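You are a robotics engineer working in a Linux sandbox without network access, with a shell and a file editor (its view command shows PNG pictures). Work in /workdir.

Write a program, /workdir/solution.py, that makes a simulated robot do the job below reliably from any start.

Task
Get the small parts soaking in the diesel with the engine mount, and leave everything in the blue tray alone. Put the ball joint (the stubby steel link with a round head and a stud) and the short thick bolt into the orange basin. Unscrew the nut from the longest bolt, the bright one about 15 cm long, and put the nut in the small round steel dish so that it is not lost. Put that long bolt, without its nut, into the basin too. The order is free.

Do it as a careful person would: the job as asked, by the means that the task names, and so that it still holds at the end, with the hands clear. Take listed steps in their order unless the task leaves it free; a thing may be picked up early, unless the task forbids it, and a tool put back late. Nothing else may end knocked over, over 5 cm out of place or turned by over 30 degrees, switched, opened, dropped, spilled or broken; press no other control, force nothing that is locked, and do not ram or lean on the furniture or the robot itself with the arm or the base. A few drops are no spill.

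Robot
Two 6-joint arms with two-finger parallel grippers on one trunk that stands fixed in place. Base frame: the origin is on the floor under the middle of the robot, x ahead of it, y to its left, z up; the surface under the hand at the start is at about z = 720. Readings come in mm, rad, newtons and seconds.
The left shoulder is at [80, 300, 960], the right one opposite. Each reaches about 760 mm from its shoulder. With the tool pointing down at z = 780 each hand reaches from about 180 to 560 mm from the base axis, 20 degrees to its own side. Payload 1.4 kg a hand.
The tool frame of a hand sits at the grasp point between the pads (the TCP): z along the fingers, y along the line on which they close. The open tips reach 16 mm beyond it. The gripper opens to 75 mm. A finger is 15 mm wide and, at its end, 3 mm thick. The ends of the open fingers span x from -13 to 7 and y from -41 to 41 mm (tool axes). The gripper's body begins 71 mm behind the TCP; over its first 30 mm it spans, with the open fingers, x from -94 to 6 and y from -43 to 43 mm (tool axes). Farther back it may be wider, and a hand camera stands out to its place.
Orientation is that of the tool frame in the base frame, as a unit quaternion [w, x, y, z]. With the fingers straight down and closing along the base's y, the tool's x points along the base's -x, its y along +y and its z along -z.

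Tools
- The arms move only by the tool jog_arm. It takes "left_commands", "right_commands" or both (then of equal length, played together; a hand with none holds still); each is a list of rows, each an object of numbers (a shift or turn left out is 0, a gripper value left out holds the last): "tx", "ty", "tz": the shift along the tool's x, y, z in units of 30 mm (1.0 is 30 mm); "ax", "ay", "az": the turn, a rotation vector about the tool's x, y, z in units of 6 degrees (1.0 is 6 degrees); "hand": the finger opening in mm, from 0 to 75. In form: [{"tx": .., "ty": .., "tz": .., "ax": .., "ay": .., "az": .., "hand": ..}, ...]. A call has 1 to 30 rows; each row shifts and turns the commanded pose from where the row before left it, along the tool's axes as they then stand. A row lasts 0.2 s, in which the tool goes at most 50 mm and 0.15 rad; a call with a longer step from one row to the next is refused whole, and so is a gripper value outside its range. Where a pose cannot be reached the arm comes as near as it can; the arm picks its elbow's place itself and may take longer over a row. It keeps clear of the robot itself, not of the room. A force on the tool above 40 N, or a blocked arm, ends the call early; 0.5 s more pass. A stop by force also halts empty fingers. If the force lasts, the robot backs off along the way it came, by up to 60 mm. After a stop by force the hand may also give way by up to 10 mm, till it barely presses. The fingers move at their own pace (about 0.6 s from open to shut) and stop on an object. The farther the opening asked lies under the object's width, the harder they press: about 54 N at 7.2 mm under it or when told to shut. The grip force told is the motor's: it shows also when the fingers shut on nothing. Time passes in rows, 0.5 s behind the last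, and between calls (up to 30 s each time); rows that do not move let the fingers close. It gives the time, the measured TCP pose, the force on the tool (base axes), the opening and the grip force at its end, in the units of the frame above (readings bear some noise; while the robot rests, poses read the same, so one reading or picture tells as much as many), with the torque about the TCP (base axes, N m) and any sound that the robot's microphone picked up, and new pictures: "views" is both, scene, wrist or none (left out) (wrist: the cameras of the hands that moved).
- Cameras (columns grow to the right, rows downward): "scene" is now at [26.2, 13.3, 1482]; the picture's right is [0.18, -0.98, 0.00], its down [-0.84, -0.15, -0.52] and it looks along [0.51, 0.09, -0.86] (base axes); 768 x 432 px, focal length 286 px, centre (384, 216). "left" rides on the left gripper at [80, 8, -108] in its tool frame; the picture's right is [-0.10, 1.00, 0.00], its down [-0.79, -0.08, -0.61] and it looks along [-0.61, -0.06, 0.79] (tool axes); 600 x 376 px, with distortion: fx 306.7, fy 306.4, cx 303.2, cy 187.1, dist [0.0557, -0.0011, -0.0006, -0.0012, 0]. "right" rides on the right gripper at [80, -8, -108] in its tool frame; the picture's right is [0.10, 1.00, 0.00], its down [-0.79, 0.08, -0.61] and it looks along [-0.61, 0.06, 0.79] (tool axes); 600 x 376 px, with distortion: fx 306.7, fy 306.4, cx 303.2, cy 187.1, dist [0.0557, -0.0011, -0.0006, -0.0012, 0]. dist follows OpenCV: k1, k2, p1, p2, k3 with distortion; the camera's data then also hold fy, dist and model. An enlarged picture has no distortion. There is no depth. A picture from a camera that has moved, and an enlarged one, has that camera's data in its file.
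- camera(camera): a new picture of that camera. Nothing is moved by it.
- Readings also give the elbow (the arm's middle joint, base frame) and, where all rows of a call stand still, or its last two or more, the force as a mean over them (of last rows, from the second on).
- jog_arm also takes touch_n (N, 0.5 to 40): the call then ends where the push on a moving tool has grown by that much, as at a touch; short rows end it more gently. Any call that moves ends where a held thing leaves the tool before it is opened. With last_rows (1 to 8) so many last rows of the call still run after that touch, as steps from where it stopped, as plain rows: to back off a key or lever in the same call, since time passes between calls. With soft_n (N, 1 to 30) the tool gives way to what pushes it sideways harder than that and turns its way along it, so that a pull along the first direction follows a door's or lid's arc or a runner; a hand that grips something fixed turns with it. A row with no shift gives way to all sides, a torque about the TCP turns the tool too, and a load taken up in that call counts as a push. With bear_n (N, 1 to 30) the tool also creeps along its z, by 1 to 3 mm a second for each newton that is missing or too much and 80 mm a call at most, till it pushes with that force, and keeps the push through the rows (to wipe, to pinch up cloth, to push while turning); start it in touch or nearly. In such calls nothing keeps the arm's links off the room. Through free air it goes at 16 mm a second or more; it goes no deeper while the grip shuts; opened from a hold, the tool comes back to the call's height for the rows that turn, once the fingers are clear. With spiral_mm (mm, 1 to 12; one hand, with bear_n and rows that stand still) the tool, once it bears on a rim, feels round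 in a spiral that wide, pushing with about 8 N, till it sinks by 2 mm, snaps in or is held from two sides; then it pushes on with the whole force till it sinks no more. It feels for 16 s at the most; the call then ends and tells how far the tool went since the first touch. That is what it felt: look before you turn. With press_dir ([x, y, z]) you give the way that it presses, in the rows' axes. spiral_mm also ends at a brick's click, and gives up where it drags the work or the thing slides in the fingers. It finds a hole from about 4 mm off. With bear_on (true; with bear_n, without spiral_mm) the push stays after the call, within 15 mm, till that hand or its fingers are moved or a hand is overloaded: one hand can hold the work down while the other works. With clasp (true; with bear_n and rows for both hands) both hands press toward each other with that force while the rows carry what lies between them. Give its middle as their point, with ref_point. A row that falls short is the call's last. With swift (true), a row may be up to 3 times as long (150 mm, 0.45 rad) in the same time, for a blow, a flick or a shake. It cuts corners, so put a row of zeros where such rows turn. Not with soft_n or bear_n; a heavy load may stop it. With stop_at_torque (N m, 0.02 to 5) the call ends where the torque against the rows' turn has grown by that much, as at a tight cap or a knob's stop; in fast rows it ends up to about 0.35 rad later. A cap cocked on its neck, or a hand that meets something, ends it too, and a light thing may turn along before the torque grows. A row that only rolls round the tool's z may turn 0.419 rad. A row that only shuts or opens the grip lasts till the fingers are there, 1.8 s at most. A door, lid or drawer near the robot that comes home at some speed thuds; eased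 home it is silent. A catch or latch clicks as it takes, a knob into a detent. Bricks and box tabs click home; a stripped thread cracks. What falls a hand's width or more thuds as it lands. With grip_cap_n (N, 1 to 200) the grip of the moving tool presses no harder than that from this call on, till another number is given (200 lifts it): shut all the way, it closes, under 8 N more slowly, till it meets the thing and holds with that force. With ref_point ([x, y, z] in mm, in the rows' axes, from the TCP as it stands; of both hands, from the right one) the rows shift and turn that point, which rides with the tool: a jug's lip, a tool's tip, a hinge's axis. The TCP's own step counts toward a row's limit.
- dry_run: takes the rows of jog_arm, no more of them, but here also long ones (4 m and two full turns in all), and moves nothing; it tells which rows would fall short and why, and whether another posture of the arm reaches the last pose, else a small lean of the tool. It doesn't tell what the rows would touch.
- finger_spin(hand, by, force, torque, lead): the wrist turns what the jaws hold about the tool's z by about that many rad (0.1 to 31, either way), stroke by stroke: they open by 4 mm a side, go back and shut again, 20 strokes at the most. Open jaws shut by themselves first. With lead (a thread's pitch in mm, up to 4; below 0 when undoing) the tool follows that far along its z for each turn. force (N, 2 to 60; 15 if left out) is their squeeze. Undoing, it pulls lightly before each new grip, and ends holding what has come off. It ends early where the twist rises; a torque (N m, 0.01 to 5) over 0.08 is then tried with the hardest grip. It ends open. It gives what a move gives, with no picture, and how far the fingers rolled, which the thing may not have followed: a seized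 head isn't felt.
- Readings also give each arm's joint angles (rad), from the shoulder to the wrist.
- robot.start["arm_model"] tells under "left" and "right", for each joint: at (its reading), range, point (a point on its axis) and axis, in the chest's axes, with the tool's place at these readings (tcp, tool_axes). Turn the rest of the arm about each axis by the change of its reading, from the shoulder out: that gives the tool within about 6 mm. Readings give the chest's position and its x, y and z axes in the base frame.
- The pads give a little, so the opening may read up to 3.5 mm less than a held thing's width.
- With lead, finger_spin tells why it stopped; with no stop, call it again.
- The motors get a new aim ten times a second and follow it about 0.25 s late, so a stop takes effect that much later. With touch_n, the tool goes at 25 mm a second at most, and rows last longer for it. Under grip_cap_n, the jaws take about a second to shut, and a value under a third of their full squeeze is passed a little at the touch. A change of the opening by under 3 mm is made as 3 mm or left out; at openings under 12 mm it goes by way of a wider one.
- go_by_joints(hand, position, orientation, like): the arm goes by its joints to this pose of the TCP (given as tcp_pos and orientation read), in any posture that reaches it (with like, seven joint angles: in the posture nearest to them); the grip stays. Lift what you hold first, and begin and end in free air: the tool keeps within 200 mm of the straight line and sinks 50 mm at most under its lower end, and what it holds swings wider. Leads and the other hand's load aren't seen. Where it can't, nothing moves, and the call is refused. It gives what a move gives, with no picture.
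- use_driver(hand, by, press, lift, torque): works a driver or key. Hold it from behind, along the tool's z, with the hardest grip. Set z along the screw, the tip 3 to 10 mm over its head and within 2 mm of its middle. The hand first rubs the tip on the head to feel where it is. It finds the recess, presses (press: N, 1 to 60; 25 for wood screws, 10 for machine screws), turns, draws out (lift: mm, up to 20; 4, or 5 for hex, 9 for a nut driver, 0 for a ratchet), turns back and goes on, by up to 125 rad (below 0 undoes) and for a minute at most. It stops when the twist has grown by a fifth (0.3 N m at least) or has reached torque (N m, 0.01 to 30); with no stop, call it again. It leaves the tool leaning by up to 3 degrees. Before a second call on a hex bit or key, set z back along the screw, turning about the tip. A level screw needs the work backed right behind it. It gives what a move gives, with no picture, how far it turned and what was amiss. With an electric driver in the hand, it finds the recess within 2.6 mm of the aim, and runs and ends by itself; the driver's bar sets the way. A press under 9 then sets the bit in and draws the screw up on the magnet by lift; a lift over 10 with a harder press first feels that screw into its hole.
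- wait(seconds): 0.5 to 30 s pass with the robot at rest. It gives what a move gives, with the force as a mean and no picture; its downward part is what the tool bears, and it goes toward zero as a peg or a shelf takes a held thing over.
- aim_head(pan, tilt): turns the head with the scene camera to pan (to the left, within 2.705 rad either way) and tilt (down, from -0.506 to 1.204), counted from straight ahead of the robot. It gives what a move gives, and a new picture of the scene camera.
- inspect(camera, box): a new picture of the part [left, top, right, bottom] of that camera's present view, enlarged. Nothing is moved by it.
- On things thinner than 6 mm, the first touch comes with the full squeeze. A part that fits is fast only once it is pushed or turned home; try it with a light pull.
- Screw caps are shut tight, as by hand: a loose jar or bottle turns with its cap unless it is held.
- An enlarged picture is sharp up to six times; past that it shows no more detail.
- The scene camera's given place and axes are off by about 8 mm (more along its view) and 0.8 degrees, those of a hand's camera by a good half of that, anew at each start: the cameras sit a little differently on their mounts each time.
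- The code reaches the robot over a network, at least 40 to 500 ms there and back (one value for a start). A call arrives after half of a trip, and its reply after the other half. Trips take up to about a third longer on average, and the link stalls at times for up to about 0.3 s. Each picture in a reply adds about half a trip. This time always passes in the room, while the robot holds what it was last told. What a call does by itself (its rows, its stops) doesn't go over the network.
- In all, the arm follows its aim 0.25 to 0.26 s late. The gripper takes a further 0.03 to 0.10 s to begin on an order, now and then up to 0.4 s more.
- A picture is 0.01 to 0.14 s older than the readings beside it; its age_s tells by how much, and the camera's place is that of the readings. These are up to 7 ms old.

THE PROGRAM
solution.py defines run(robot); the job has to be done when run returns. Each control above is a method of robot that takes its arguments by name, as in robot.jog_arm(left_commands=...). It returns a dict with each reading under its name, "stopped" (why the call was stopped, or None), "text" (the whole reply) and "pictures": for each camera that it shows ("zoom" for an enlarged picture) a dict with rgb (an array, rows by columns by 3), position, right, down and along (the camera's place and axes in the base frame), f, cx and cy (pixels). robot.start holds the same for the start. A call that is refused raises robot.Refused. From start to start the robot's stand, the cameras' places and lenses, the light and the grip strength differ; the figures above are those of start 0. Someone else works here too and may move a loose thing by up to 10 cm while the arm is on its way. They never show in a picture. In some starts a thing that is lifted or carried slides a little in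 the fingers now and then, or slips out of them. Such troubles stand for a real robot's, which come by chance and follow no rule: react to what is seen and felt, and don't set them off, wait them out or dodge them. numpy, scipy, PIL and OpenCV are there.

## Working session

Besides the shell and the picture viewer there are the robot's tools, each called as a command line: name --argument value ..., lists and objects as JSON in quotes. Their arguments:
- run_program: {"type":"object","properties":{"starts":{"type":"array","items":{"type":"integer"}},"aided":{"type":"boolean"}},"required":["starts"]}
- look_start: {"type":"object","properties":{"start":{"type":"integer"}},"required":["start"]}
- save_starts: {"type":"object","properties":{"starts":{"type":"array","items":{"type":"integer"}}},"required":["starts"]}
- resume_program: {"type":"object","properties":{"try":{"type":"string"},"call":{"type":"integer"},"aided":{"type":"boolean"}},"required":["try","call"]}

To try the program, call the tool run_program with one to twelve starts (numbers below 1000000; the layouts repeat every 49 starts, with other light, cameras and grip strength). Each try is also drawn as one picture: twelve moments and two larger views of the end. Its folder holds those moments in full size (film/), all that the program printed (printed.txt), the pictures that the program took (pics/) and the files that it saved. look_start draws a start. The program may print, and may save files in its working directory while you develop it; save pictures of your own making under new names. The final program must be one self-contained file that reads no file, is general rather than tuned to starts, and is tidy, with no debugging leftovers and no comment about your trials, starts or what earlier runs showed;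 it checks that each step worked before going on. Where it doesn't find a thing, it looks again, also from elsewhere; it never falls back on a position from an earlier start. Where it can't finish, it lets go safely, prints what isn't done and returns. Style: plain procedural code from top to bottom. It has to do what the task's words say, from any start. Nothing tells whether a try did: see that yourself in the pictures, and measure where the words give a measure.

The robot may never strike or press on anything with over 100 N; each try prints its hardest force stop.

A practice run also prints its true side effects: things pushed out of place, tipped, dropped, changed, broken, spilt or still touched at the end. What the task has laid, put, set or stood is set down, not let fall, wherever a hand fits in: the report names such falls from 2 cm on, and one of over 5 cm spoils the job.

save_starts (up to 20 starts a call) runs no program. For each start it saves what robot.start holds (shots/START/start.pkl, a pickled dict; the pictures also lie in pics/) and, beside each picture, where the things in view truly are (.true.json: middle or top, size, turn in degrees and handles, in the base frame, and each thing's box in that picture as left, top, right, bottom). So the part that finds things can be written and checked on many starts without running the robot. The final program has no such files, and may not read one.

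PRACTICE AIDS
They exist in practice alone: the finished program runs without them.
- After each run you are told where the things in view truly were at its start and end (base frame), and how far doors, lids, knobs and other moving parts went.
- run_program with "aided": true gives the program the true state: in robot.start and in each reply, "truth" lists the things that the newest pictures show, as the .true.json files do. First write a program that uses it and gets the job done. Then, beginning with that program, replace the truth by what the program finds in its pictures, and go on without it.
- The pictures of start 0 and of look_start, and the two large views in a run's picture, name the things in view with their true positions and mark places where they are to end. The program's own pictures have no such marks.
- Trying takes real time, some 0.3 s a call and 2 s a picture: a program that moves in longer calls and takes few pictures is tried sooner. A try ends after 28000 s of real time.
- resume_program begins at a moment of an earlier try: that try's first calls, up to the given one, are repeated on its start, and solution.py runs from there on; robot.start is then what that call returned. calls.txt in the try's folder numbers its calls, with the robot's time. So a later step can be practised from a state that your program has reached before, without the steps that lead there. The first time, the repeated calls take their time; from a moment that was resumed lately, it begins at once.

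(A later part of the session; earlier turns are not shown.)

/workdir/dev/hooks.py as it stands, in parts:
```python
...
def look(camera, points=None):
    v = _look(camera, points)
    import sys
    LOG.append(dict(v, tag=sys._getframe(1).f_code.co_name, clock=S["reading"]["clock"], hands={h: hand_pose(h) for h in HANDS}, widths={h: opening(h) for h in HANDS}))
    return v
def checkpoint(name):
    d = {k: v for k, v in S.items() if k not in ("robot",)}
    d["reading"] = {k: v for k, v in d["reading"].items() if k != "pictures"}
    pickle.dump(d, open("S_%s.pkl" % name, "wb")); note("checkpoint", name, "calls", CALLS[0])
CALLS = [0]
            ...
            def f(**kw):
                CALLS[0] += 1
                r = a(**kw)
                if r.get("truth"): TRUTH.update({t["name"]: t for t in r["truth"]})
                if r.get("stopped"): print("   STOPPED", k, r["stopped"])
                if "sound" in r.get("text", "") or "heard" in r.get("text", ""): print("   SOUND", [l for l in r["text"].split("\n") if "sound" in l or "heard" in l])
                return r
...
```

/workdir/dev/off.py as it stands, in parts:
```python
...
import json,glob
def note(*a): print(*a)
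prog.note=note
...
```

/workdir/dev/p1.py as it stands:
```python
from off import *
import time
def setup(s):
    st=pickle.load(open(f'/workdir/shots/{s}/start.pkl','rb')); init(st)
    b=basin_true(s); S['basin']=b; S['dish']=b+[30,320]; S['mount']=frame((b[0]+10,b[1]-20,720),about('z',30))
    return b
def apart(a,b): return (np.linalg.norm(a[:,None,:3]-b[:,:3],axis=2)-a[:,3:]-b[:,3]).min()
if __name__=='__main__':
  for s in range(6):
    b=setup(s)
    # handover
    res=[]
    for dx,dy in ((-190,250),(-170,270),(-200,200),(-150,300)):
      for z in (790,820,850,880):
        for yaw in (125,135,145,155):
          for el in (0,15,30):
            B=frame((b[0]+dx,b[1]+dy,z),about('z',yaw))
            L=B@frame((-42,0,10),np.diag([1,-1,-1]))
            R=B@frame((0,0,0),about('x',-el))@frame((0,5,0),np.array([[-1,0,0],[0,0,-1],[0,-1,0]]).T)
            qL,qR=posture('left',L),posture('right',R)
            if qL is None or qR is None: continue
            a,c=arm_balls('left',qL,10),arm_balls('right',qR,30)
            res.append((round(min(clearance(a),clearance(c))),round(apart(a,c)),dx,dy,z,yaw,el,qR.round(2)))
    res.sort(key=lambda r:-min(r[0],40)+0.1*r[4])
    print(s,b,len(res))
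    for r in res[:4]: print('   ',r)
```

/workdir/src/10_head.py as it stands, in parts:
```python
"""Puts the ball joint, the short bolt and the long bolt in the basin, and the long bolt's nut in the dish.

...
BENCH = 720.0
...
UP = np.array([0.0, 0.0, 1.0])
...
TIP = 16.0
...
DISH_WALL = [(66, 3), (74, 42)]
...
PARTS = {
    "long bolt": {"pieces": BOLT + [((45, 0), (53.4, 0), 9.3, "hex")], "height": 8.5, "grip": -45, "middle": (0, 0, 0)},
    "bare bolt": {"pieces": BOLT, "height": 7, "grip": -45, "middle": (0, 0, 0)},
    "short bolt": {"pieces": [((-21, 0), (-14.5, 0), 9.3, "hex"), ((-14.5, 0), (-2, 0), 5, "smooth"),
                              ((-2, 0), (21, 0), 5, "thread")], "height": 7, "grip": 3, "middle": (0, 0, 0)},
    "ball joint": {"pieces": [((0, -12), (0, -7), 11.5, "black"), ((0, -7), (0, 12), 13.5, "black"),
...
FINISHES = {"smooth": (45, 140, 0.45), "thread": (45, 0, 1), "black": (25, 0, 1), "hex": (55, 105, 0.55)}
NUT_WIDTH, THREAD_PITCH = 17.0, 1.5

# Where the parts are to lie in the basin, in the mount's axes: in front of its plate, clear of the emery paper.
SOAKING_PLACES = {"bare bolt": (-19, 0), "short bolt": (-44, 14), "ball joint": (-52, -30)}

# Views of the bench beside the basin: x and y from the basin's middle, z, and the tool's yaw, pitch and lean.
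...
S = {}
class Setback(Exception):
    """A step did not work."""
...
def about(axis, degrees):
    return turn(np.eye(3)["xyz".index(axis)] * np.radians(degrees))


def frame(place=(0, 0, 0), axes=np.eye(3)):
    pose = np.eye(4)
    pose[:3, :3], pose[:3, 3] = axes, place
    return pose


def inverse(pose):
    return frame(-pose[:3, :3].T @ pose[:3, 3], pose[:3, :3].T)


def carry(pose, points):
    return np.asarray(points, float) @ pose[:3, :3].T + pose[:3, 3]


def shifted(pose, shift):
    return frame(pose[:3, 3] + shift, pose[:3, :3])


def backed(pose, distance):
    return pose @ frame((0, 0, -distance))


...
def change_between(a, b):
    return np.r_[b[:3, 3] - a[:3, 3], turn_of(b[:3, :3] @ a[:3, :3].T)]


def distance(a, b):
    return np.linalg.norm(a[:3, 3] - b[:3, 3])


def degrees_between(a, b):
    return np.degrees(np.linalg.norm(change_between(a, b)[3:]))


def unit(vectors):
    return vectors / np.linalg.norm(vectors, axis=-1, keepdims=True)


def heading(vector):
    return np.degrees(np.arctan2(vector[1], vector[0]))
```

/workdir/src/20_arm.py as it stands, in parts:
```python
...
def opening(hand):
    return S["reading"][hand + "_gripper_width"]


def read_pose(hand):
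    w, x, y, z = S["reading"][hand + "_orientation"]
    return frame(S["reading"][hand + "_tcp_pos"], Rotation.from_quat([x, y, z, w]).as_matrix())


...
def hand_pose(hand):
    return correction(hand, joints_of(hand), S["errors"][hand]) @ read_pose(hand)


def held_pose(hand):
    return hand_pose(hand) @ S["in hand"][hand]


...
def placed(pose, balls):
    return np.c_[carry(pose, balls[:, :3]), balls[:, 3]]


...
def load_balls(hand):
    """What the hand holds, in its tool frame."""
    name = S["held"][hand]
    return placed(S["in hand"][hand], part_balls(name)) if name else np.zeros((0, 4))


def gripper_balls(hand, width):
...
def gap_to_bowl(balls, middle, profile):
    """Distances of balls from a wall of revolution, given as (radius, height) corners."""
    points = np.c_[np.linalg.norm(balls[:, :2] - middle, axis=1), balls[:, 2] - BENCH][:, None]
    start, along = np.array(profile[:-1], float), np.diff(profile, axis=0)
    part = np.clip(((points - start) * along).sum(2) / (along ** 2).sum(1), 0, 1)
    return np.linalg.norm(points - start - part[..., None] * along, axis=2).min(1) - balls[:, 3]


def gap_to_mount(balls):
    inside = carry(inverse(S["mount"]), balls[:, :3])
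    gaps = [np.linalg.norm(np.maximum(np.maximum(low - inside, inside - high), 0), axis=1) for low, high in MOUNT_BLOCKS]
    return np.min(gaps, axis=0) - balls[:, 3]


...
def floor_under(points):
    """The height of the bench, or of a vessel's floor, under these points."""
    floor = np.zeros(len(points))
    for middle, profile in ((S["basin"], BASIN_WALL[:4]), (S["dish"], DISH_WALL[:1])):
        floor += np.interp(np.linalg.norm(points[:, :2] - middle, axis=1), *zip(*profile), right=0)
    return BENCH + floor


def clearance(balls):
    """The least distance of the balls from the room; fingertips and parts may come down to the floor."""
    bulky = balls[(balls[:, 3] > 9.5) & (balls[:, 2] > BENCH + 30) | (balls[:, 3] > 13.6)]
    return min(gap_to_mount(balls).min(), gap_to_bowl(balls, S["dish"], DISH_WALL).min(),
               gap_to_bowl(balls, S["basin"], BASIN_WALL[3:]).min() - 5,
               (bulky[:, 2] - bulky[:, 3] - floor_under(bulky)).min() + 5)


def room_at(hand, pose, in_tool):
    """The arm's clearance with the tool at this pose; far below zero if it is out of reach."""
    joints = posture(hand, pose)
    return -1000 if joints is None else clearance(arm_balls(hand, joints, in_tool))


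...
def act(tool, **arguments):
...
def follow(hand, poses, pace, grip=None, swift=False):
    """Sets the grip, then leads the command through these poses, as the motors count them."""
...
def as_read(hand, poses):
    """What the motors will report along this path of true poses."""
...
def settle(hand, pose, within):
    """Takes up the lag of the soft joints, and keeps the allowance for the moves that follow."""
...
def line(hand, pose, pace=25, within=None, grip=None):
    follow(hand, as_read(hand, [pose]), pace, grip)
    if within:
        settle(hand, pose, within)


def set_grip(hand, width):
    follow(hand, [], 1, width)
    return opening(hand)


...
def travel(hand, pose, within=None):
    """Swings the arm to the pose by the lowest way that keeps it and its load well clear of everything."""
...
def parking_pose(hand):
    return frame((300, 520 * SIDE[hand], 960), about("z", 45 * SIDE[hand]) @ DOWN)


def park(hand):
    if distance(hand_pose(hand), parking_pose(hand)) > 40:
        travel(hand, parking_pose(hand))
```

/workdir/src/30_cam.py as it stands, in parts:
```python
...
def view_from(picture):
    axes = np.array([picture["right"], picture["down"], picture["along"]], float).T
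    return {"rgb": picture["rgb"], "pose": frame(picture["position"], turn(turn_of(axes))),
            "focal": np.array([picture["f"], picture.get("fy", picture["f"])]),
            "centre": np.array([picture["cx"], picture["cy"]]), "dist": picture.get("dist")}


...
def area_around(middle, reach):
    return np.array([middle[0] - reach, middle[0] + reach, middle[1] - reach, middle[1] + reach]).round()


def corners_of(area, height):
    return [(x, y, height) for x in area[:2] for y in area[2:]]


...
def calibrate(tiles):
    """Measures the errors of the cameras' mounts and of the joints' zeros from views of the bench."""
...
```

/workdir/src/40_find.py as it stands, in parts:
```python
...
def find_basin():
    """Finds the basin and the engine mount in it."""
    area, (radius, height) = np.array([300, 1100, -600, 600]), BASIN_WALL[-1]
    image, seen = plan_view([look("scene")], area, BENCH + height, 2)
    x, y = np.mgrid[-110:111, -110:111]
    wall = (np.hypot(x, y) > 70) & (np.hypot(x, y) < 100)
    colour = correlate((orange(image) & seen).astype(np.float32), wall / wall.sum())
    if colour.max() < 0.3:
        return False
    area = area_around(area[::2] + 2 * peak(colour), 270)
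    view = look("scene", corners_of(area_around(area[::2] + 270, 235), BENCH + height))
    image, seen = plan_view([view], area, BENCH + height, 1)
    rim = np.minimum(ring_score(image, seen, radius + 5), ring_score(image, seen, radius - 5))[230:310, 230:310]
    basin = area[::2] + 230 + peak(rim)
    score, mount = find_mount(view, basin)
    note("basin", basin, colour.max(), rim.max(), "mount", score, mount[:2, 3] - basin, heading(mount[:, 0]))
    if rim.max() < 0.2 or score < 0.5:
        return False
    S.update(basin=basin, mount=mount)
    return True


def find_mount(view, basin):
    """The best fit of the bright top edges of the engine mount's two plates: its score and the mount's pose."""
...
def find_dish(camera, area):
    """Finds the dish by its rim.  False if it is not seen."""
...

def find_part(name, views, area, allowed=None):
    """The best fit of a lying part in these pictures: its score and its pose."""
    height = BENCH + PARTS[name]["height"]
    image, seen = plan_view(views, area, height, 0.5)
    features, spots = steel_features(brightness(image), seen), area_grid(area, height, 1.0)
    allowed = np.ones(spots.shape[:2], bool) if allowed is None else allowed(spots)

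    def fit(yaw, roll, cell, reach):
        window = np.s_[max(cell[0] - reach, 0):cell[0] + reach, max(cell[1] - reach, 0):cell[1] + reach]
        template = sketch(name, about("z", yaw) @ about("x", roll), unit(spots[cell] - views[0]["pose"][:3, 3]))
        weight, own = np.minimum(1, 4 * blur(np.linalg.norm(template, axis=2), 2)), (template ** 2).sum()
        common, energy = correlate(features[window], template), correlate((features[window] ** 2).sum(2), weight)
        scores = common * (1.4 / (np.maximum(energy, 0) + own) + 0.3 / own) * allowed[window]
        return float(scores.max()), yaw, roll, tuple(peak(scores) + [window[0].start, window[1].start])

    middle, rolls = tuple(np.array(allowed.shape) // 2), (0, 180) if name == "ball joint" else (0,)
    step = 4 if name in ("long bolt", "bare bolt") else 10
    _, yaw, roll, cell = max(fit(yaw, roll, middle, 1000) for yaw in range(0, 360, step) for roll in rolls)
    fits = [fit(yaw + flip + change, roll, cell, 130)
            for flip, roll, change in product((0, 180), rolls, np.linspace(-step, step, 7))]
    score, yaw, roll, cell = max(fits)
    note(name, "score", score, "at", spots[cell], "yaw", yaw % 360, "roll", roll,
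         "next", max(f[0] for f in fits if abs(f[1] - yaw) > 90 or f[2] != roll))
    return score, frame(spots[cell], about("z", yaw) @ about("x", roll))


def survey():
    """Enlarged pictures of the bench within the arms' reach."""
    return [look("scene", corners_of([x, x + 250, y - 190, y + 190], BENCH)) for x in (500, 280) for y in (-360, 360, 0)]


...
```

View /tmp/m.png

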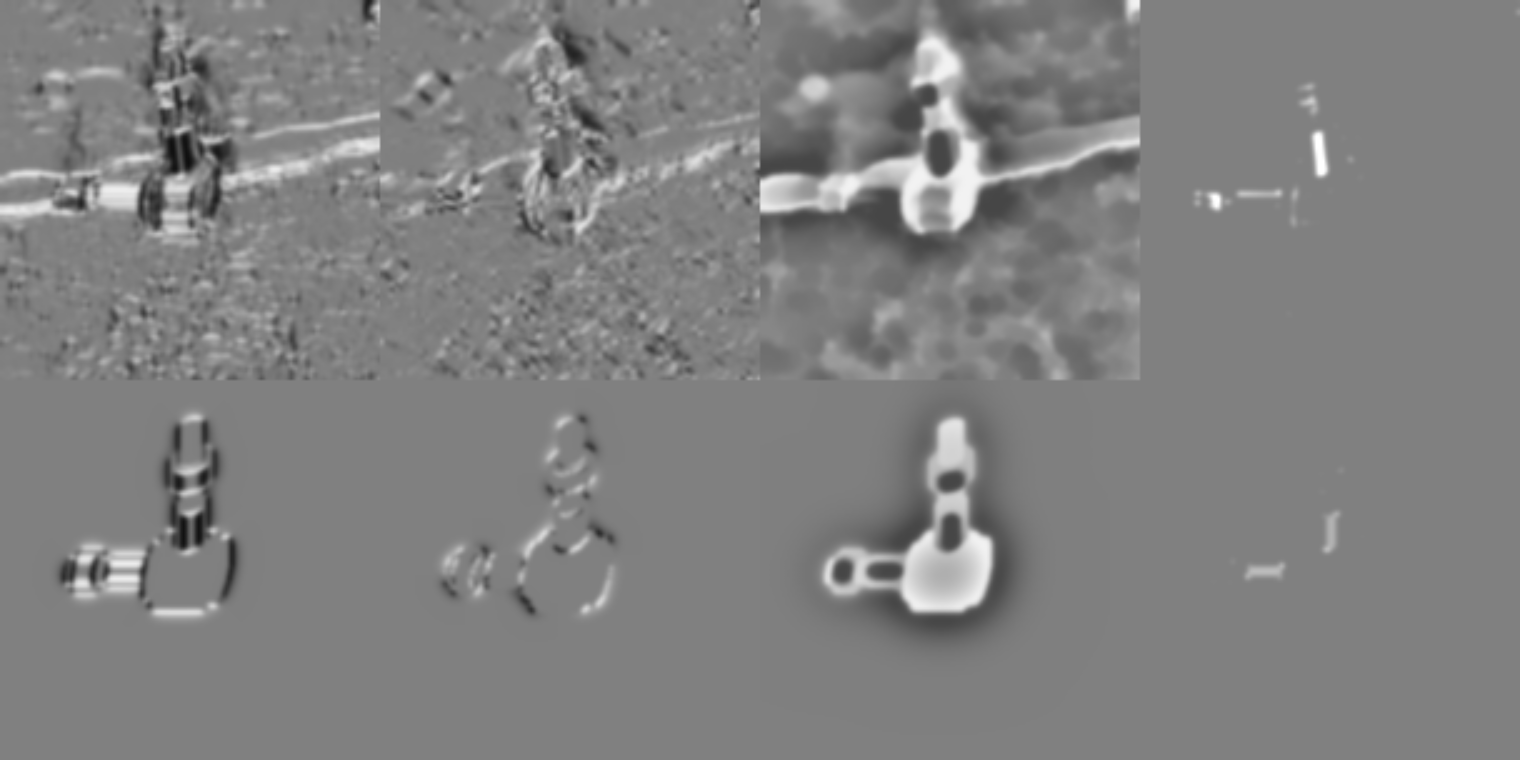

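```bash
cd /workdir; python3 - <<'E'
p='src/20_arm.py'; s=open(p).read()
s=s.replace('bulky = balls[(balls[:, 3] > 9.5) & (balls[:, 2] > BENCH + 30) | (balls[:, 3] > 13.6)]','bulky = balls[balls[:, 3] >= 14]')
s=s.replace('''    return min(gap_to_mount(balls).min(), gap_to_bowl(balls, S["dish"], DISH_WALL).min(),''','''    return min(gap_to_mount(balls).min(), gap_to_bowl(balls, S["dish"], DISH_WALL).min(),''')
open(p,'w').write(s)
p='src/40_find.py'; s=open(p).read()
s=s.replace('''    """Finds the basin and the engine mount in it."""''','''    """Finds the basin, and the engine mount in it unless the basin stands where it stood.  False if it is not seen."""''')
s=s.replace('''    score, mount = find_mount(view, basin)
    note("basin", basin, colour.max(), rim.max(), "mount", score, mount[:2, 3] - basin, heading(mount[:, 0]))
    if rim.max() < 0.2 or score < 0.5:
        return False
    S.update(basin=basin, mount=mount)
    return True
''','''    note("basin", basin, colour.max(), rim.max())
    if rim.max() < 0.2:
        return False
    if "basin" not in S or np.linalg.norm(basin - S["basin"]) > 3:
        score, mount = find_mount(view, basin)
        note("mount", score, mount[:2, 3] - basin, heading(mount[:, 0]))
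        if score < 0.5:
            return False
        S.update(basin=basin, mount=mount)
    return True
''')
s=s.replace('''def find_part(name, views, area, allowed=None):
    """The best fit of a lying part in these pictures: its score and its pose."""''','''def find_part(name, views, area, allowed=None, like=None):
    """The best fit of a lying part in these pictures: its score and its pose.  With like, it lies about that way round."""''')
a=s.index('    middle, rolls ='); b=s.index('    score, yaw, roll, cell = max(fits)')
s=s[:a]+'''    step = 4 if name in ("long bolt", "bare bolt") else 10
    yaws, flips, rolls = range(0, 360, step), (0, 180), (0, 180) if name == "ball joint" else (0,)
    if like is not None:
        yaws, flips, rolls = heading(like[:, 0]) + np.arange(-40, 41, step), (0,), (0 if like[2, 2] > 0 else 180,)
    _, yaw, _, cell = max(fit(yaw, roll, tuple(np.array(allowed.shape) // 2), 1000) for yaw in yaws for roll in rolls)
    fits = [fit(yaw + flip + change, roll, cell, 130)
            for flip, roll, change in product(flips, rolls, np.linspace(-step, step, 7))]
'''+s[b:]
s=s.replace('''"next", max(f[0] for f in fits if abs(f[1] - yaw) > 90 or f[2] != roll))''','''"next", max([0] + [f[0] for f in fits if abs(f[1] - yaw) > 90 or f[2] != roll]))''')
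s+='''def locate(name):
    """The pose of a part that lies on the bench, or None."""
    for hand in HANDS:
        if not S["held"][hand]:
            park(hand)
    if name in S["last seen"]:
        area = area_around(S["last seen"][name][:2, 3], 120)
        score, pose = find_part(name, [look("scene", corners_of(area, BENCH))], area, on_open_bench)
        if score > 0.5:
            return pose
    score, pose = find_part(name, survey(), np.array([280, 700, -540, 540]), on_open_bench)
    return pose if score > 0.45 else None


'''
open(p,'w').write(s)
E
cat > src/50_handle.py <<'E'
# ---------------------------------------------------------------- taking and setting down

def holds(hand):
    return 5 < opening(hand) < 35


def plan_grasp(hand, name, lying):
    """The best way to grip the lying part across its axis: its merit and the tool's pose."""
    spot, fingers = carry(lying, (PARTS[name]["grip"], 0, 0)), gripper_balls(hand, 36)
    tips, options = np.array([(x, y, TIP) for x in (-5, 6) for y in (-9, 9)]), []
    swings = range(0, 360, 30) if name == "nut" else (0, 180)
    for swing, pitch, lean in product(swings, (0, 12, 24, 36, 48, -15, -30), (0, 10, -10, 20, -20)):
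        axes = about("z", heading(lying[:, 0]) + swing) @ about("x", 180 + lean) @ about("y", -pitch)
        grasp = backed(frame(spot, axes), (carry(frame(spot, axes), tips)[:, 2].min() - BENCH - 0.5) / axes[2, 2])
        cost = 0.15 * abs(pitch) + 0.4 * abs(lean) + 12 * (swing == 180 and name != "nut")
        options.append((min(clearance(placed(grasp, fingers)), 22) - cost, cost, grasp))
    best = (-1000, None)
    for hope, cost, grasp in sorted(options, key=lambda option: -option[0]):
        if hope > best[0]:
            merit = min(room_at(hand, grasp, fingers), room_at(hand, backed(grasp, 60), fingers), 22) - cost
            if merit > max(best[0], 3 - cost):
                best = (merit, grasp)
    note("grasp", hand, name, best[0], None if best[1] is None else best[1][:3, 2])
    return best


def take(hand, name, lying, grasp):
    """Takes up a lying part, after a last look at it from close by."""
    set_grip(hand, 36)
    travel(hand, backed(grasp, 60), within=3)
    score, seen = find_part(name, [look(hand)], area_around(lying[:2, 3], 110), like=lying)
    if score < 0.3 or distance(seen, lying) > 10 or degrees_between(seen, lying) > 15:
        note("WRIST CHECK FAILED")
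    line(hand, backed(grasp, 15), within=1.2)
    line(hand, grasp, pace=5)
    set_grip(hand, 0)
    note("gripped", name, opening(hand), change_between(hand_pose(hand), grasp)[:3])
    if not holds(hand):
        line(hand, backed(grasp, 60), grip=36)
        raise Setback("the %s hand missed the %s" % (hand, name))
    S["held"][hand], S["in hand"][hand] = name, inverse(grasp) @ lying
    line(hand, shifted(grasp, (5, 0, 22)), pace=8)


def plan_release(hand, spots, yaws):
    """The best way to lay the held part at one of the spots (x, y, cost): the tool's pose and its way out."""
    name = S["held"][hand]
    in_tool = np.vstack([gripper_balls(hand, opening(hand) + 14), load_balls(hand)])
    from_middle = inverse(S["in hand"][hand] @ frame(PARTS[name]["middle"]))
    pitches, options = (0, 2, -2) if name in ("long bolt", "bare bolt") else (0, 15, -15, 30, -30), []
    for yaw, pitch, roll in product(yaws, pitches, range(0, 360, 10)):
        turned = frame(axes=about("z", yaw) @ about("y", pitch) @ about("x", roll)) @ from_middle
        if turned[2, 2] > -0.45:
            continue
        for x, y, cost in spots:
            balls = placed(shifted(turned, (x, y, 0)), in_tool)
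            level = (floor_under(balls) + balls[:, 3] - balls[:, 2]).max() + 1.5
            gap = min(clearance(balls + [0, 0, level, 0]), 18)
            options.append((gap - cost - 0.7 * level - 6 * turned[2, 2], gap, shifted(turned, (x, y, level))))
    for merit, gap, tool in sorted(options, key=lambda option: -option[0]):
        if gap > 4 and room_at(hand, tool, in_tool) > gap - 3:
            for away in unit(np.outer((0, 1, 4), UP) - tool[:3, 2]):
                if min(room_at(hand, shifted(tool, step * away), in_tool) for step in (30, 60, 90)) > gap - 3:
                    note("release", hand, name, "gap", gap, "middle", carry(tool @ inverse(from_middle), (0, 0, 0)),
                         "axis", (tool @ inverse(from_middle))[:3, 0], "z", tool[:3, 2], "away", away)
                    return tool, away
    raise Setback("the %s hand has no way to set the %s down" % (hand, name))


def set_down(hand, tool, away):
    """Lowers the held part from the start of its way in, lets go and comes out again."""
    name = S["held"][hand]
    line(hand, shifted(tool, 15 * away), pace=15, within=1.5)
    line(hand, tool, pace=5)
    if not holds(hand):
        raise Setback("the %s is no longer in the %s hand" % (name, hand))
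    note("at release", change_between(hand_pose(hand), tool)[:3])
    set_grip(hand, opening(hand) + 14)
    S["last seen"][name], S["held"][hand] = held_pose(hand), None
    line(hand, shifted(tool, 90 * away), pace=12)


def put_in_basin(hand):
    name, planned_for = S["held"][hand], None
    for _ in range(4):
        if not (find_basin() or find_basin()):
            raise Setback("the basin is not to be seen")
        if S["basin"] is planned_for:
            set_down(hand, tool, away)
            S["to do"].remove(name)
            return
        planned_for = S["basin"]
        spots = [(*carry(S["mount"], (*np.add(SOAKING_PLACES[name], shift), 0))[:2], 0.5 * np.hypot(*shift))
                 for shift in ((0, 0), (-6, 0), (-14, 0), (-4, 12), (-4, -12))]
        turns = (90, -90, 84, -84, 96, -96) if name == "bare bolt" else range(0, 360, 15)
        tool, away = plan_release(hand, spots, heading(S["mount"][:, 0]) + np.array(turns))
        travel(hand, shifted(tool, 90 * away), within=4)
    raise Setback("the basin keeps moving")


def put_in_dish(hand):
    for _ in range(4):
        planned_for = S["dish"]
        inward = unit(S["model"][hand]["point"][0][:2] - planned_for)
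        tool, away = plan_release(hand, [(*(planned_for + shift * inward), 0.1 * abs(shift)) for shift in (0, 15, -15)],
                                  range(0, 360, 15))
        travel(hand, shifted(tool, 90 * away), within=4)
        if not (find_dish(hand, area_around(planned_for, 200)) or find_dish("scene", area_around(planned_for, 200))):
            raise Setback("the dish is not to be seen")
        if np.linalg.norm(S["dish"] - planned_for) < 10:
            set_down(hand, tool, away)
            S["to do"].remove("nut")
            return
    raise Setback("the dish keeps moving")


def put_back(hand):
    """Lays the held part on the free bench, where both hands reach it, its tip towards the robot if it can be."""
    spots = [(*(S["work"] + shift), 0.05 * np.hypot(*shift)) for shift in product((10, 40), (0, -50, 50))]
    tool, away = plan_release(hand, spots, range(105, 256, 15))
    travel(hand, shifted(tool, 90 * away), within=4)
    set_down(hand, tool, away)


E
cat > src/60_nut.py <<'E'
# ---------------------------------------------------------------- the long bolt and its nut

def hand_over():
    """Passes the long bolt from the left hand to the right one, which takes it from the side."""
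    giving = np.vstack([gripper_balls("left", 36), load_balls("left")])
    taking, options = gripper_balls("right", 60), []
    for shift, height, yaw, lean in product(product((15, 45), (20, -20, 60, -60)), (830, 855, 880), (135, 150), (0, 15, -15)):
        bolt = frame((*(S["work"] + shift), height), about("z", yaw))
        left, right = bolt @ frame(axes=about("x", lean)) @ inverse(S["in hand"]["left"]), bolt @ SIDE_GRIP
        gap = min(room_at("right", backed(right, 70), taking), 35)
        if gap > 10:
            gap = min(gap, room_at("right", right, taking), room_at("left", left, giving), room_at("left", backed(left, 50), giving))
            options.append((gap - 0.1 * height - 0.1 * abs(lean) - 0.03 * np.hypot(*shift), gap, left, right))
    _, gap, left, right = max(options, key=lambda option: option[0], default=(0, 0, None, None))
    if gap < 10:
        raise Setback("there is no place to pass the bolt")
    note("handover", gap, right[:3, 3], right[:3, 2], left[:3, 2])
    travel("left", left, within=1.5)
    set_grip("right", 60)
    travel("right", backed(right, 70), within=3)
    right = hand_pose("left") @ inverse(left) @ right
    line("right", right, pace=12, within=1.5)
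    look("right"); look("scene", corners_of(area_around(right[:2, 3], 130), right[2, 3]))
    set_grip("right", 0)
    note("passed", opening("right"), change_between(hand_pose("right"), right)[:3])
    if not 6 < opening("right") < 12:
        line("right", backed(right, 70), grip=60)
        raise Setback("the right hand missed the bolt")
    S["held"], S["in hand"]["right"] = {"left": None, "right": S["held"]["left"]}, inverse(SIDE_GRIP)
    line("left", backed(left, 50), grip=36)
    if not holds("right"):
        raise Setback("the bolt was lost as it was passed")


def over_nut(bolt, along, roll):
    """The left tool's pose on the bolt's axis, facing its tip."""
    return bolt @ frame((along, 0, 0), about("y", -90) @ about("z", 180 + roll))


def plan_unscrewing():
    """Where the right hand is to hold the bolt, tip up, and the roll at which the left hand's strokes begin."""
    holding, turning = np.vstack([gripper_balls("right", 10), load_balls("right")]), gripper_balls("left", 38)
    options = []
    for shift, height, yaw, tilt in product(product((15, 45), (20, -20, 60, -60)), (845, 865, 885), (135, 150), (10, 20, 30)):
        bolt = frame((*(S["work"] + shift), height), about("z", yaw) @ about("y", tilt - 90))
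        gap = min(room_at("right", bolt @ SIDE_GRIP, holding), 32)
        options.append((gap - 0.1 * height - 0.1 * tilt - 0.03 * np.hypot(*shift), gap, bolt))
    for _, gap, bolt in sorted(options, key=lambda option: -option[0]):
        for first in (75, 60, 90, 45) if gap > 15 else ():
            poses = [over_nut(bolt, along, first - roll) for along in (45, 135) for roll in (-10, 90, 190)]
            if all(room_at("left", pose, turning) > 20 for pose in poses):
                note("unscrew at", gap, bolt[:3, 3], bolt[:3, 0], first)
                return bolt, first
    raise Setback("there is no place to unscrew the nut")


def left_on_bolt():
    """The left tool's place in the frame of the bolt that the right hand holds."""
    return carry(inverse(held_pose("right")), hand_pose("left")[:3, 3])


def centre_on_grip(roll, before=None):
    """Corrects where the bolt is taken to be by where the shut left hand has been drawn."""
    across, closing = over_nut(np.eye(4), 0, roll)[:3, :2].T
    shift = (left_on_bolt() @ closing) * closing
    if before is not None:
        shift += ((left_on_bolt() + before) @ across / 2) * across
    S["in hand"]["right"] = S["in hand"]["right"] @ frame(0.7 * shift)


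def feel_for_nut(roll):
    """Pinches its way down the thread until the fingertips meet the nut.  Gives the place on the bolt to grip it from."""
    for along in range(94, 48, -5):
        line("left", over_nut(held_pose("right"), along, roll), pace=10, within=1.5, grip=38)
        width = set_grip("left", 7)
        note("feel", along, width, left_on_bolt())
        if width > 8.5:
            centre_on_grip(roll)
        if width > NUT_WIDTH - 3.5:
            return left_on_bolt()[0] - 8
    line("left", over_nut(held_pose("right"), 130, roll), grip=38)
    raise Setback("the nut was not felt on the bolt")


def roll_left(start, end, first_roll, last_roll, grip, before=(), after=()):
    """One half turn of the left hand about the bolt, with straight moves to other places on the bolt around it."""
    marks = [*((along, first_roll) for along in before), *np.linspace((start, first_roll), (end, last_roll), 9)[1:],
             *((along, last_roll) for along in after)]
    follow("left", as_read("left", [over_nut(held_pose("right"), *mark) for mark in marks]), 8, grip, swift=True)


def unscrew():
    """Turns the nut off in half turns.  A light pull behind each tells whether it has come free."""
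    bolt, first = plan_unscrewing()
    park("left")
    travel("right", bolt @ SIDE_GRIP, within=2)
    set_grip("left", 38)
    travel("left", over_nut(held_pose("right"), 130, first), within=3)
    look("left"); look("scene", corners_of(area_around(bolt[:2, 3], 130), bolt[2, 3]))
    along, last = feel_for_nut(first), first - 180
    line("left", over_nut(held_pose("right"), along, first), pace=10, grip=38)
    look("left")
    for stroke in range(60):
        settle("left", over_nut(held_pose("right"), along, first), 2.5)
        before = left_on_bolt()
        roll_left(along, along + THREAD_PITCH / 2, first, last, NUT_WIDTH - 3, after=[along + 14])
        along += THREAD_PITCH / 2
        if stroke % 6 == 0 or left_on_bolt()[0] - before[0] > 3.5: note(stroke, before - [along, 0, 0], left_on_bolt() - [before[0], 0, 0], opening("left"), opening("right"), S["in hand"]["right"][:3, 3])
        if not holds("right"):
            raise Setback("the bolt has left the right hand")
        if opening("left") < NUT_WIDTH - 2:
            line("left", over_nut(held_pose("right"), along + 14, last), grip=38)
            roll_left(along + 14, 110, last, first, 38)
            along = feel_for_nut(first)
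            line("left", over_nut(held_pose("right"), along, first), pace=10, grip=38)
            continue
        if left_on_bolt()[0] - before[0] > 5:
            line("left", over_nut(held_pose("right"), along + 28, last), pace=8)
            if left_on_bolt()[0] - before[0] > 16:
                break
        centre_on_grip(last, before)
        line("left", over_nut(held_pose("right"), along, last), pace=15)
        roll_left(along, along, last, first, 38)
    else:
        line("left", over_nut(held_pose("right"), 130, first))
        raise Setback("the nut does not come off")
    note("off after", stroke + 1)
    S["held"], S["in hand"]["left"] = {"left": "nut", "right": "bare bolt"}, frame((0, 0, 7), about("x", 180))
    S["to do"][:1] = ["bare bolt", "nut"]
    line("left", over_nut(held_pose("right"), along + 55, last), grip=5)
    look("left")


E
cat > src/80_begin.py <<'E'
# ---------------------------------------------------------------- the job

def begin(robot):
    """Reads the robot's own data, clears the head camera's view, finds the vessels and calibrates."""
    start = robot.start
    S.update(robot=robot, reading=start, chest=np.array(start["chest position"], float), head_error=np.zeros(6),
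             model={hand: {key: np.array(value, float) for key, value in start["arm_model"][hand].items()} for hand in HANDS},
             errors={hand: np.zeros(14) for hand in HANDS}, held=dict.fromkeys(HANDS),
             lens={camera: view_from(picture) for camera, picture in start["pictures"].items()})
    S["aim"] = {hand: read_pose(hand) for hand in HANDS}
    S["eye"] = {hand: inverse(read_pose(hand)) @ S["lens"][hand]["pose"] for hand in HANDS}
    for hand in HANDS:
        follow(hand, as_read(hand, [shifted(hand_pose(hand), 70 * UP), parking_pose(hand)]), 45)
    S["lens"]["scene"] = view_from(act("aim_head", pan=0.0, tilt=1.0)["pictures"]["scene"])
    find_vessels()
    S["tiles"] = survey()
    calibrate(S["tiles"])
    del S["basin"]
    find_vessels()


def find_vessels():
    if not any(find_basin() for _ in range(3)):
        raise Setback("the basin with the engine mount was not found")
    if not any(find_dish("scene", np.array([400, 950, y, y + 650])) for y in (0, -650, -325)):
        raise Setback("the dish was not found")


def fetch(name):
    lying = locate(name)
    if lying is None:
        raise Setback("the %s was not found" % name)
    S["last seen"][name] = lying
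    S.setdefault("work", lying[:2, 3])
    for hand in HANDS if name in ("long bolt", "nut") else HANDS[::-1]:
        merit, grasp = plan_grasp(hand, name, lying)
        if grasp is not None:
            return take(hand, name, lying, grasp)
    raise Setback("neither hand can reach the %s" % name)


def next_step():
    left, right = S["held"]["left"], S["held"]["right"]
    if right in SOAKING_PLACES:
        put_in_basin("right")
        park("right")
    elif left == "nut":
        put_in_dish("left")
    elif right == "long bolt":
        unscrew()
    elif left in ("long bolt", "bare bolt"):
        hand_over()
    elif left or right:
        put_back("left" if left else "right")
    else:
        fetch(S["to do"][0])


def run(robot):
    S.clear()
    S.update({"to do": ["long bolt", "ball joint", "short bolt"], "in hand": {}, "last seen": {}})
    begin(robot)
    checkpoint("cal")
    setbacks = 0
    while S["to do"] and setbacks < 1:
        try:
            next_step()
            checkpoint("s%d" % CALLS[0])
        except Setback as setback:
            print(setback)
            setbacks += 1
            look("scene"); look("left"); look("right")
    for hand in HANDS:
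        if not S["held"][hand]:
            park(hand)
    print("not done", S["to do"])
E
python3 - <<'E'
p='/workdir/src/10_head.py'; s=open(p).read()
s=s.replace('''NUT_WIDTH, THREAD_PITCH = 17.0, 1.5
''','''NUT_WIDTH, THREAD_PITCH = 17.0, 1.5

# The right tool in the long bolt's frame when it holds the bolt from the side, its camera towards the head.
SIDE_GRIP = np.array([[-1.0, 0, 0, -10], [0, 0, -1, 4], [0, -1, 0, 0], [0, 0, 0, 1]])
''')
open(p,'w').write(s)
p='/workdir/dev/hooks.py'; s=open(p).read()
s=s.replace('''d = {k: v for k, v in S.items() if k not in ("robot",)}''','''d = {k: v for k, v in S.items() if k not in ("robot",) and (k != "tiles" or name == "cal")}
    d["lens"] = {k: dict(v, rgb=np.zeros(v["rgb"].shape[:2] + (0,))) for k, v in d["lens"].items()}''')
open(p,'w').write(s)
E
echo 'def trial(robot): real_run(robot)' > dev/full.py; dev/build.sh dev/full.py
cat > dev/p3.py <<'E'
from p1 import *
for s in range(6):
    b=setup(s); t=time.time(); print('---',s,b); S['in hand']={}; S['work']=b+[-213,270]
    def held(hand,name,lying):
        m,g=plan_grasp(hand,name,lying); S['held'][hand]=name; S['in hand'][hand]=inverse(g)@lying
    def rel(name):
        S['reading']['right_gripper_width']=9 if name!='ball joint' else 16
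        spots = [(*carry(S["mount"], (*np.add(SOAKING_PLACES[name], shift), 0))[:2], 0.5 * np.hypot(*shift)) for shift in ((0, 0), (-6, 0), (-14, 0), (-4, 12), (-4, -12))]
        turns = (90, -90, 84, -84, 96, -96) if name == "bare bolt" else range(0, 360, 15)
        try: plan_release('right', spots, heading(S["mount"][:, 0]) + np.array(turns))
        except Setback as e: print(e)
    held('left','long bolt',frame((*S['work'],728.5),about('z',180)))
    def stop(*a,**k): raise Setback('x')
    prog.travel=stop
    try: hand_over()
    except Setback as e: print(e,round(time.time()-t))
    S['held']['right']='long bolt'; S['in hand']['right']=inverse(SIDE_GRIP); plan_unscrewing(); print(round(time.time()-t))
    S['held']['right']='bare bolt'; rel('bare bolt')
    held('right','short bolt',frame((*(b+[-251,-170]),727),about('z',180))); rel('short bolt')
    held('right','ball joint',frame((*(b+[-161,-252]),731),about('z',180))); rel('ball joint')
    S['held']['left']='nut'; S['in hand']['left']=frame((0,0,7),about('x',180)); S['reading']['left_gripper_width']=16
    try: put_in_dish('left')
    except Setback as e: print(e,round(time.time()-t))
E
sed -i 's/^def note(\*a): print(\*a)/def note(*a): print(*[round(float(x),2) if isinstance(x,(float,np.floating)) else x for x in a])/' dev/off.py
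python3 dev/p3.py
```

```text
--- 0 [ 590. -100.]
grasp left long bolt 20.2 [ 0.21  0.   -0.98]
handover 35 [396.24 220.1  880.  ] [0.71 0.71 0.  ] [ 0.15 -0.15 -0.98]
x 1
unscrew at 32 [392. 190. 865.] [-0.12  0.12  0.98] 75
2
release right bare bolt gap 14.08 middle [ 571.42 -136.5   740.88] axis [-0.5   0.87 -0.03] z [ 0.31  0.14 -0.94] away [-0.31 -0.14  0.94]
grasp right short bolt 18.4 [ 0.41  0.   -0.91]
release right short bolt gap 18 middle [ 554.89 -129.88  740.24] axis [-0.25  0.93  0.26] z [ 0.35 -0.08 -0.93] away [-0.35  0.08  0.93]
grasp right ball joint 20.2 [ 0.21  0.   -0.98]
release right ball joint gap 14.37 middle [ 564.77 -174.98  743.66] axis [ 0.48 -0.84  0.26] z [ 0.03 -0.05 -1.  ] away [-0.03  0.05  1.  ]
release left nut gap 18 middle [620.   220.   733.83] axis [-0.43  0.75 -0.5 ] z [ 0.25 -0.43 -0.87] away [-0.25  0.43  0.87]
x 11
--- 1 [640.   0.]
grasp left long bolt 20.2 [ 0.21  0.   -0.98]
handover 35 [446.24 320.1  855.  ] [0.71 0.71 0.  ] [ 0.15 -0.15 -0.98]
x 1
unscrew at 32 [442. 290. 865.] [-0.12  0.12  0.98] 45
2
release right bare bolt gap 14.63 middle [621.42 -36.5  742.43] axis [-0.41  0.91 -0.03] z [ 0.47  0.18 -0.87] away [-0.47 -0.18  0.87]
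grasp right short bolt 18.4 [ 0.41  0.   -0.91]
release right short bolt gap 18 middle [604.89 -29.88 740.24] axis [-0.25  0.93  0.26] z [ 0.35 -0.08 -0.93] away [-0.35  0.08  0.93]
grasp right ball joint 20.2 [ 0.21  0.   -0.98]
release right ball joint gap 15.23 middle [619.97 -71.98 751.76] axis [-0.48  0.84 -0.26] z [ 0.51 -0.21 -0.83] away [-0.51  0.21  0.83]
release left nut gap 18 middle [670.   320.   733.83] axis [-0.87  0.   -0.5 ] z [ 0.5  -0.   -0.87] away [-0.5   0.    0.87]
x 11
--- 2 [590. -50.]
grasp left long bolt 20.2 [ 0.21  0.   -0.98]
handover 35 [396.24 270.1  830.  ] [0.71 0.71 0.  ] [ 0.15 -0.15 -0.98]
x 1
unscrew at 32 [392. 240. 865.] [-0.12  0.12  0.98] 60
2
release right bare bolt gap 14.08 middle [571.42 -86.5  740.88] axis [-0.5   0.87 -0.03] z [ 0.31  0.14 -0.94] away [-0.31 -0.14  0.94]
grasp right short bolt 18.4 [ 0.41  0.   -0.91]
release right short bolt gap 18 middle [554.89 -79.88 740.24] axis [-0.25  0.93  0.26] z [ 0.35 -0.08 -0.93] away [-0.35  0.08  0.93]
grasp right ball joint 20.2 [ 0.21  0.   -0.98]
release right ball joint gap 18 middle [ 560.5  -113.59  743.66] axis [ 0.68 -0.68  0.26] z [ 0.04 -0.04 -1.  ] away [-0.04  0.04  1.  ]
release left nut gap 18 middle [620.   270.   733.83] axis [-0.43  0.75 -0.5 ] z [ 0.25 -0.43 -0.87] away [-0.25  0.43  0.87]
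x 11
--- 3 [690. -50.]
grasp left long bolt 20.2 [ 0.21  0.   -0.98]
handover 35 [496.24 270.1  830.  ] [0.71 0.71 0.  ] [ 0.15 -0.15 -0.98]
x 1
unscrew at 32 [492. 240. 865.] [-0.24  0.24  0.94] 60
2
release right bare bolt gap 14.63 middle [671.42 -86.5  742.43] axis [-0.41  0.91 -0.03] z [ 0.47  0.18 -0.87] away [-0.47 -0.18  0.87]
grasp right short bolt 18.4 [ 0.41  0.   -0.91]
release right short bolt gap 18 middle [654.89 -79.88 740.24] axis [-0.68  0.68  0.26] z [ 0.46  0.19 -0.87] away [-0.46 -0.19  0.87]
grasp right ball joint 20.2 [ 0.21  0.   -0.98]
release right ball joint gap 16.53 middle [ 669.97 -121.98  755.81] axis [-0.25  0.93 -0.26] z [ 0.58 -0.28 -0.76] away [-0.31  0.15  0.94]
release left nut gap 8.47 middle [720.   270.   740.61] axis [-0.22  0.84 -0.5 ] z [ 0.6  -0.29 -0.75] away [-0.6   0.29  0.75]
x 14
--- 4 [ 640. -100.]
grasp left long bolt 20.2 [ 0.21  0.   -0.98]
handover 35 [446.24 220.1  855.  ] [0.71 0.71 0.  ] [ 0.15 -0.15 -0.98]
x 1
unscrew at 32 [442. 190. 865.] [-0.12  0.12  0.98] 75
2
release right bare bolt gap 14.08 middle [ 621.42 -136.5   740.88] axis [-0.5   0.87 -0.03] z [ 0.31  0.14 -0.94] away [-0.31 -0.14  0.94]
grasp right short bolt 18.4 [ 0.41  0.   -0.91]
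release right short bolt gap 18 middle [ 604.89 -129.88  740.24] axis [-0.25  0.93  0.26] z [ 0.35 -0.08 -0.93] away [-0.35  0.08  0.93]
grasp right ball joint 20.2 [ 0.21  0.   -0.98]
release right ball joint gap 15.23 middle [ 619.97 -171.98  751.76] axis [-0.48  0.84 -0.26] z [ 0.51 -0.21 -0.83] away [-0.51  0.21  0.83]
release left nut gap 18 middle [655.13 221.95 733.83] axis [-0.75  0.43 -0.5 ] z [ 0.43 -0.25 -0.87] away [-0.43  0.25  0.87]
x 12
--- 5 [640. -50.]
grasp left long bolt 20.2 [ 0.21  0.   -0.98]
handover 35 [446.24 270.1  830.  ] [0.71 0.71 0.  ] [ 0.15 -0.15 -0.98]
x 1
unscrew at 32 [442. 240. 865.] [-0.12  0.12  0.98] 60
2
release right bare bolt gap 14.08 middle [621.42 -86.5  740.88] axis [-0.5   0.87 -0.03] z [ 0.31  0.14 -0.94] away [-0.31 -0.14  0.94]
grasp right short bolt 18.4 [ 0.41  0.   -0.91]
release right short bolt gap 18 middle [604.89 -79.88 740.24] axis [-0.25  0.93  0.26] z [ 0.35 -0.08 -0.93] away [-0.35  0.08  0.93]
grasp right ball joint 20.2 [ 0.21  0.   -0.98]
release right ball joint gap 15.23 middle [ 619.97 -121.98  751.76] axis [-0.48  0.84 -0.26] z [ 0.51 -0.21 -0.83] away [-0.51  0.21  0.83]
release left nut gap 18 middle [670.   270.   733.83] axis [-0.87  0.   -0.5 ] z [ 0.5  -0.   -0.87] away [-0.5   0.    0.87]
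x 11
```

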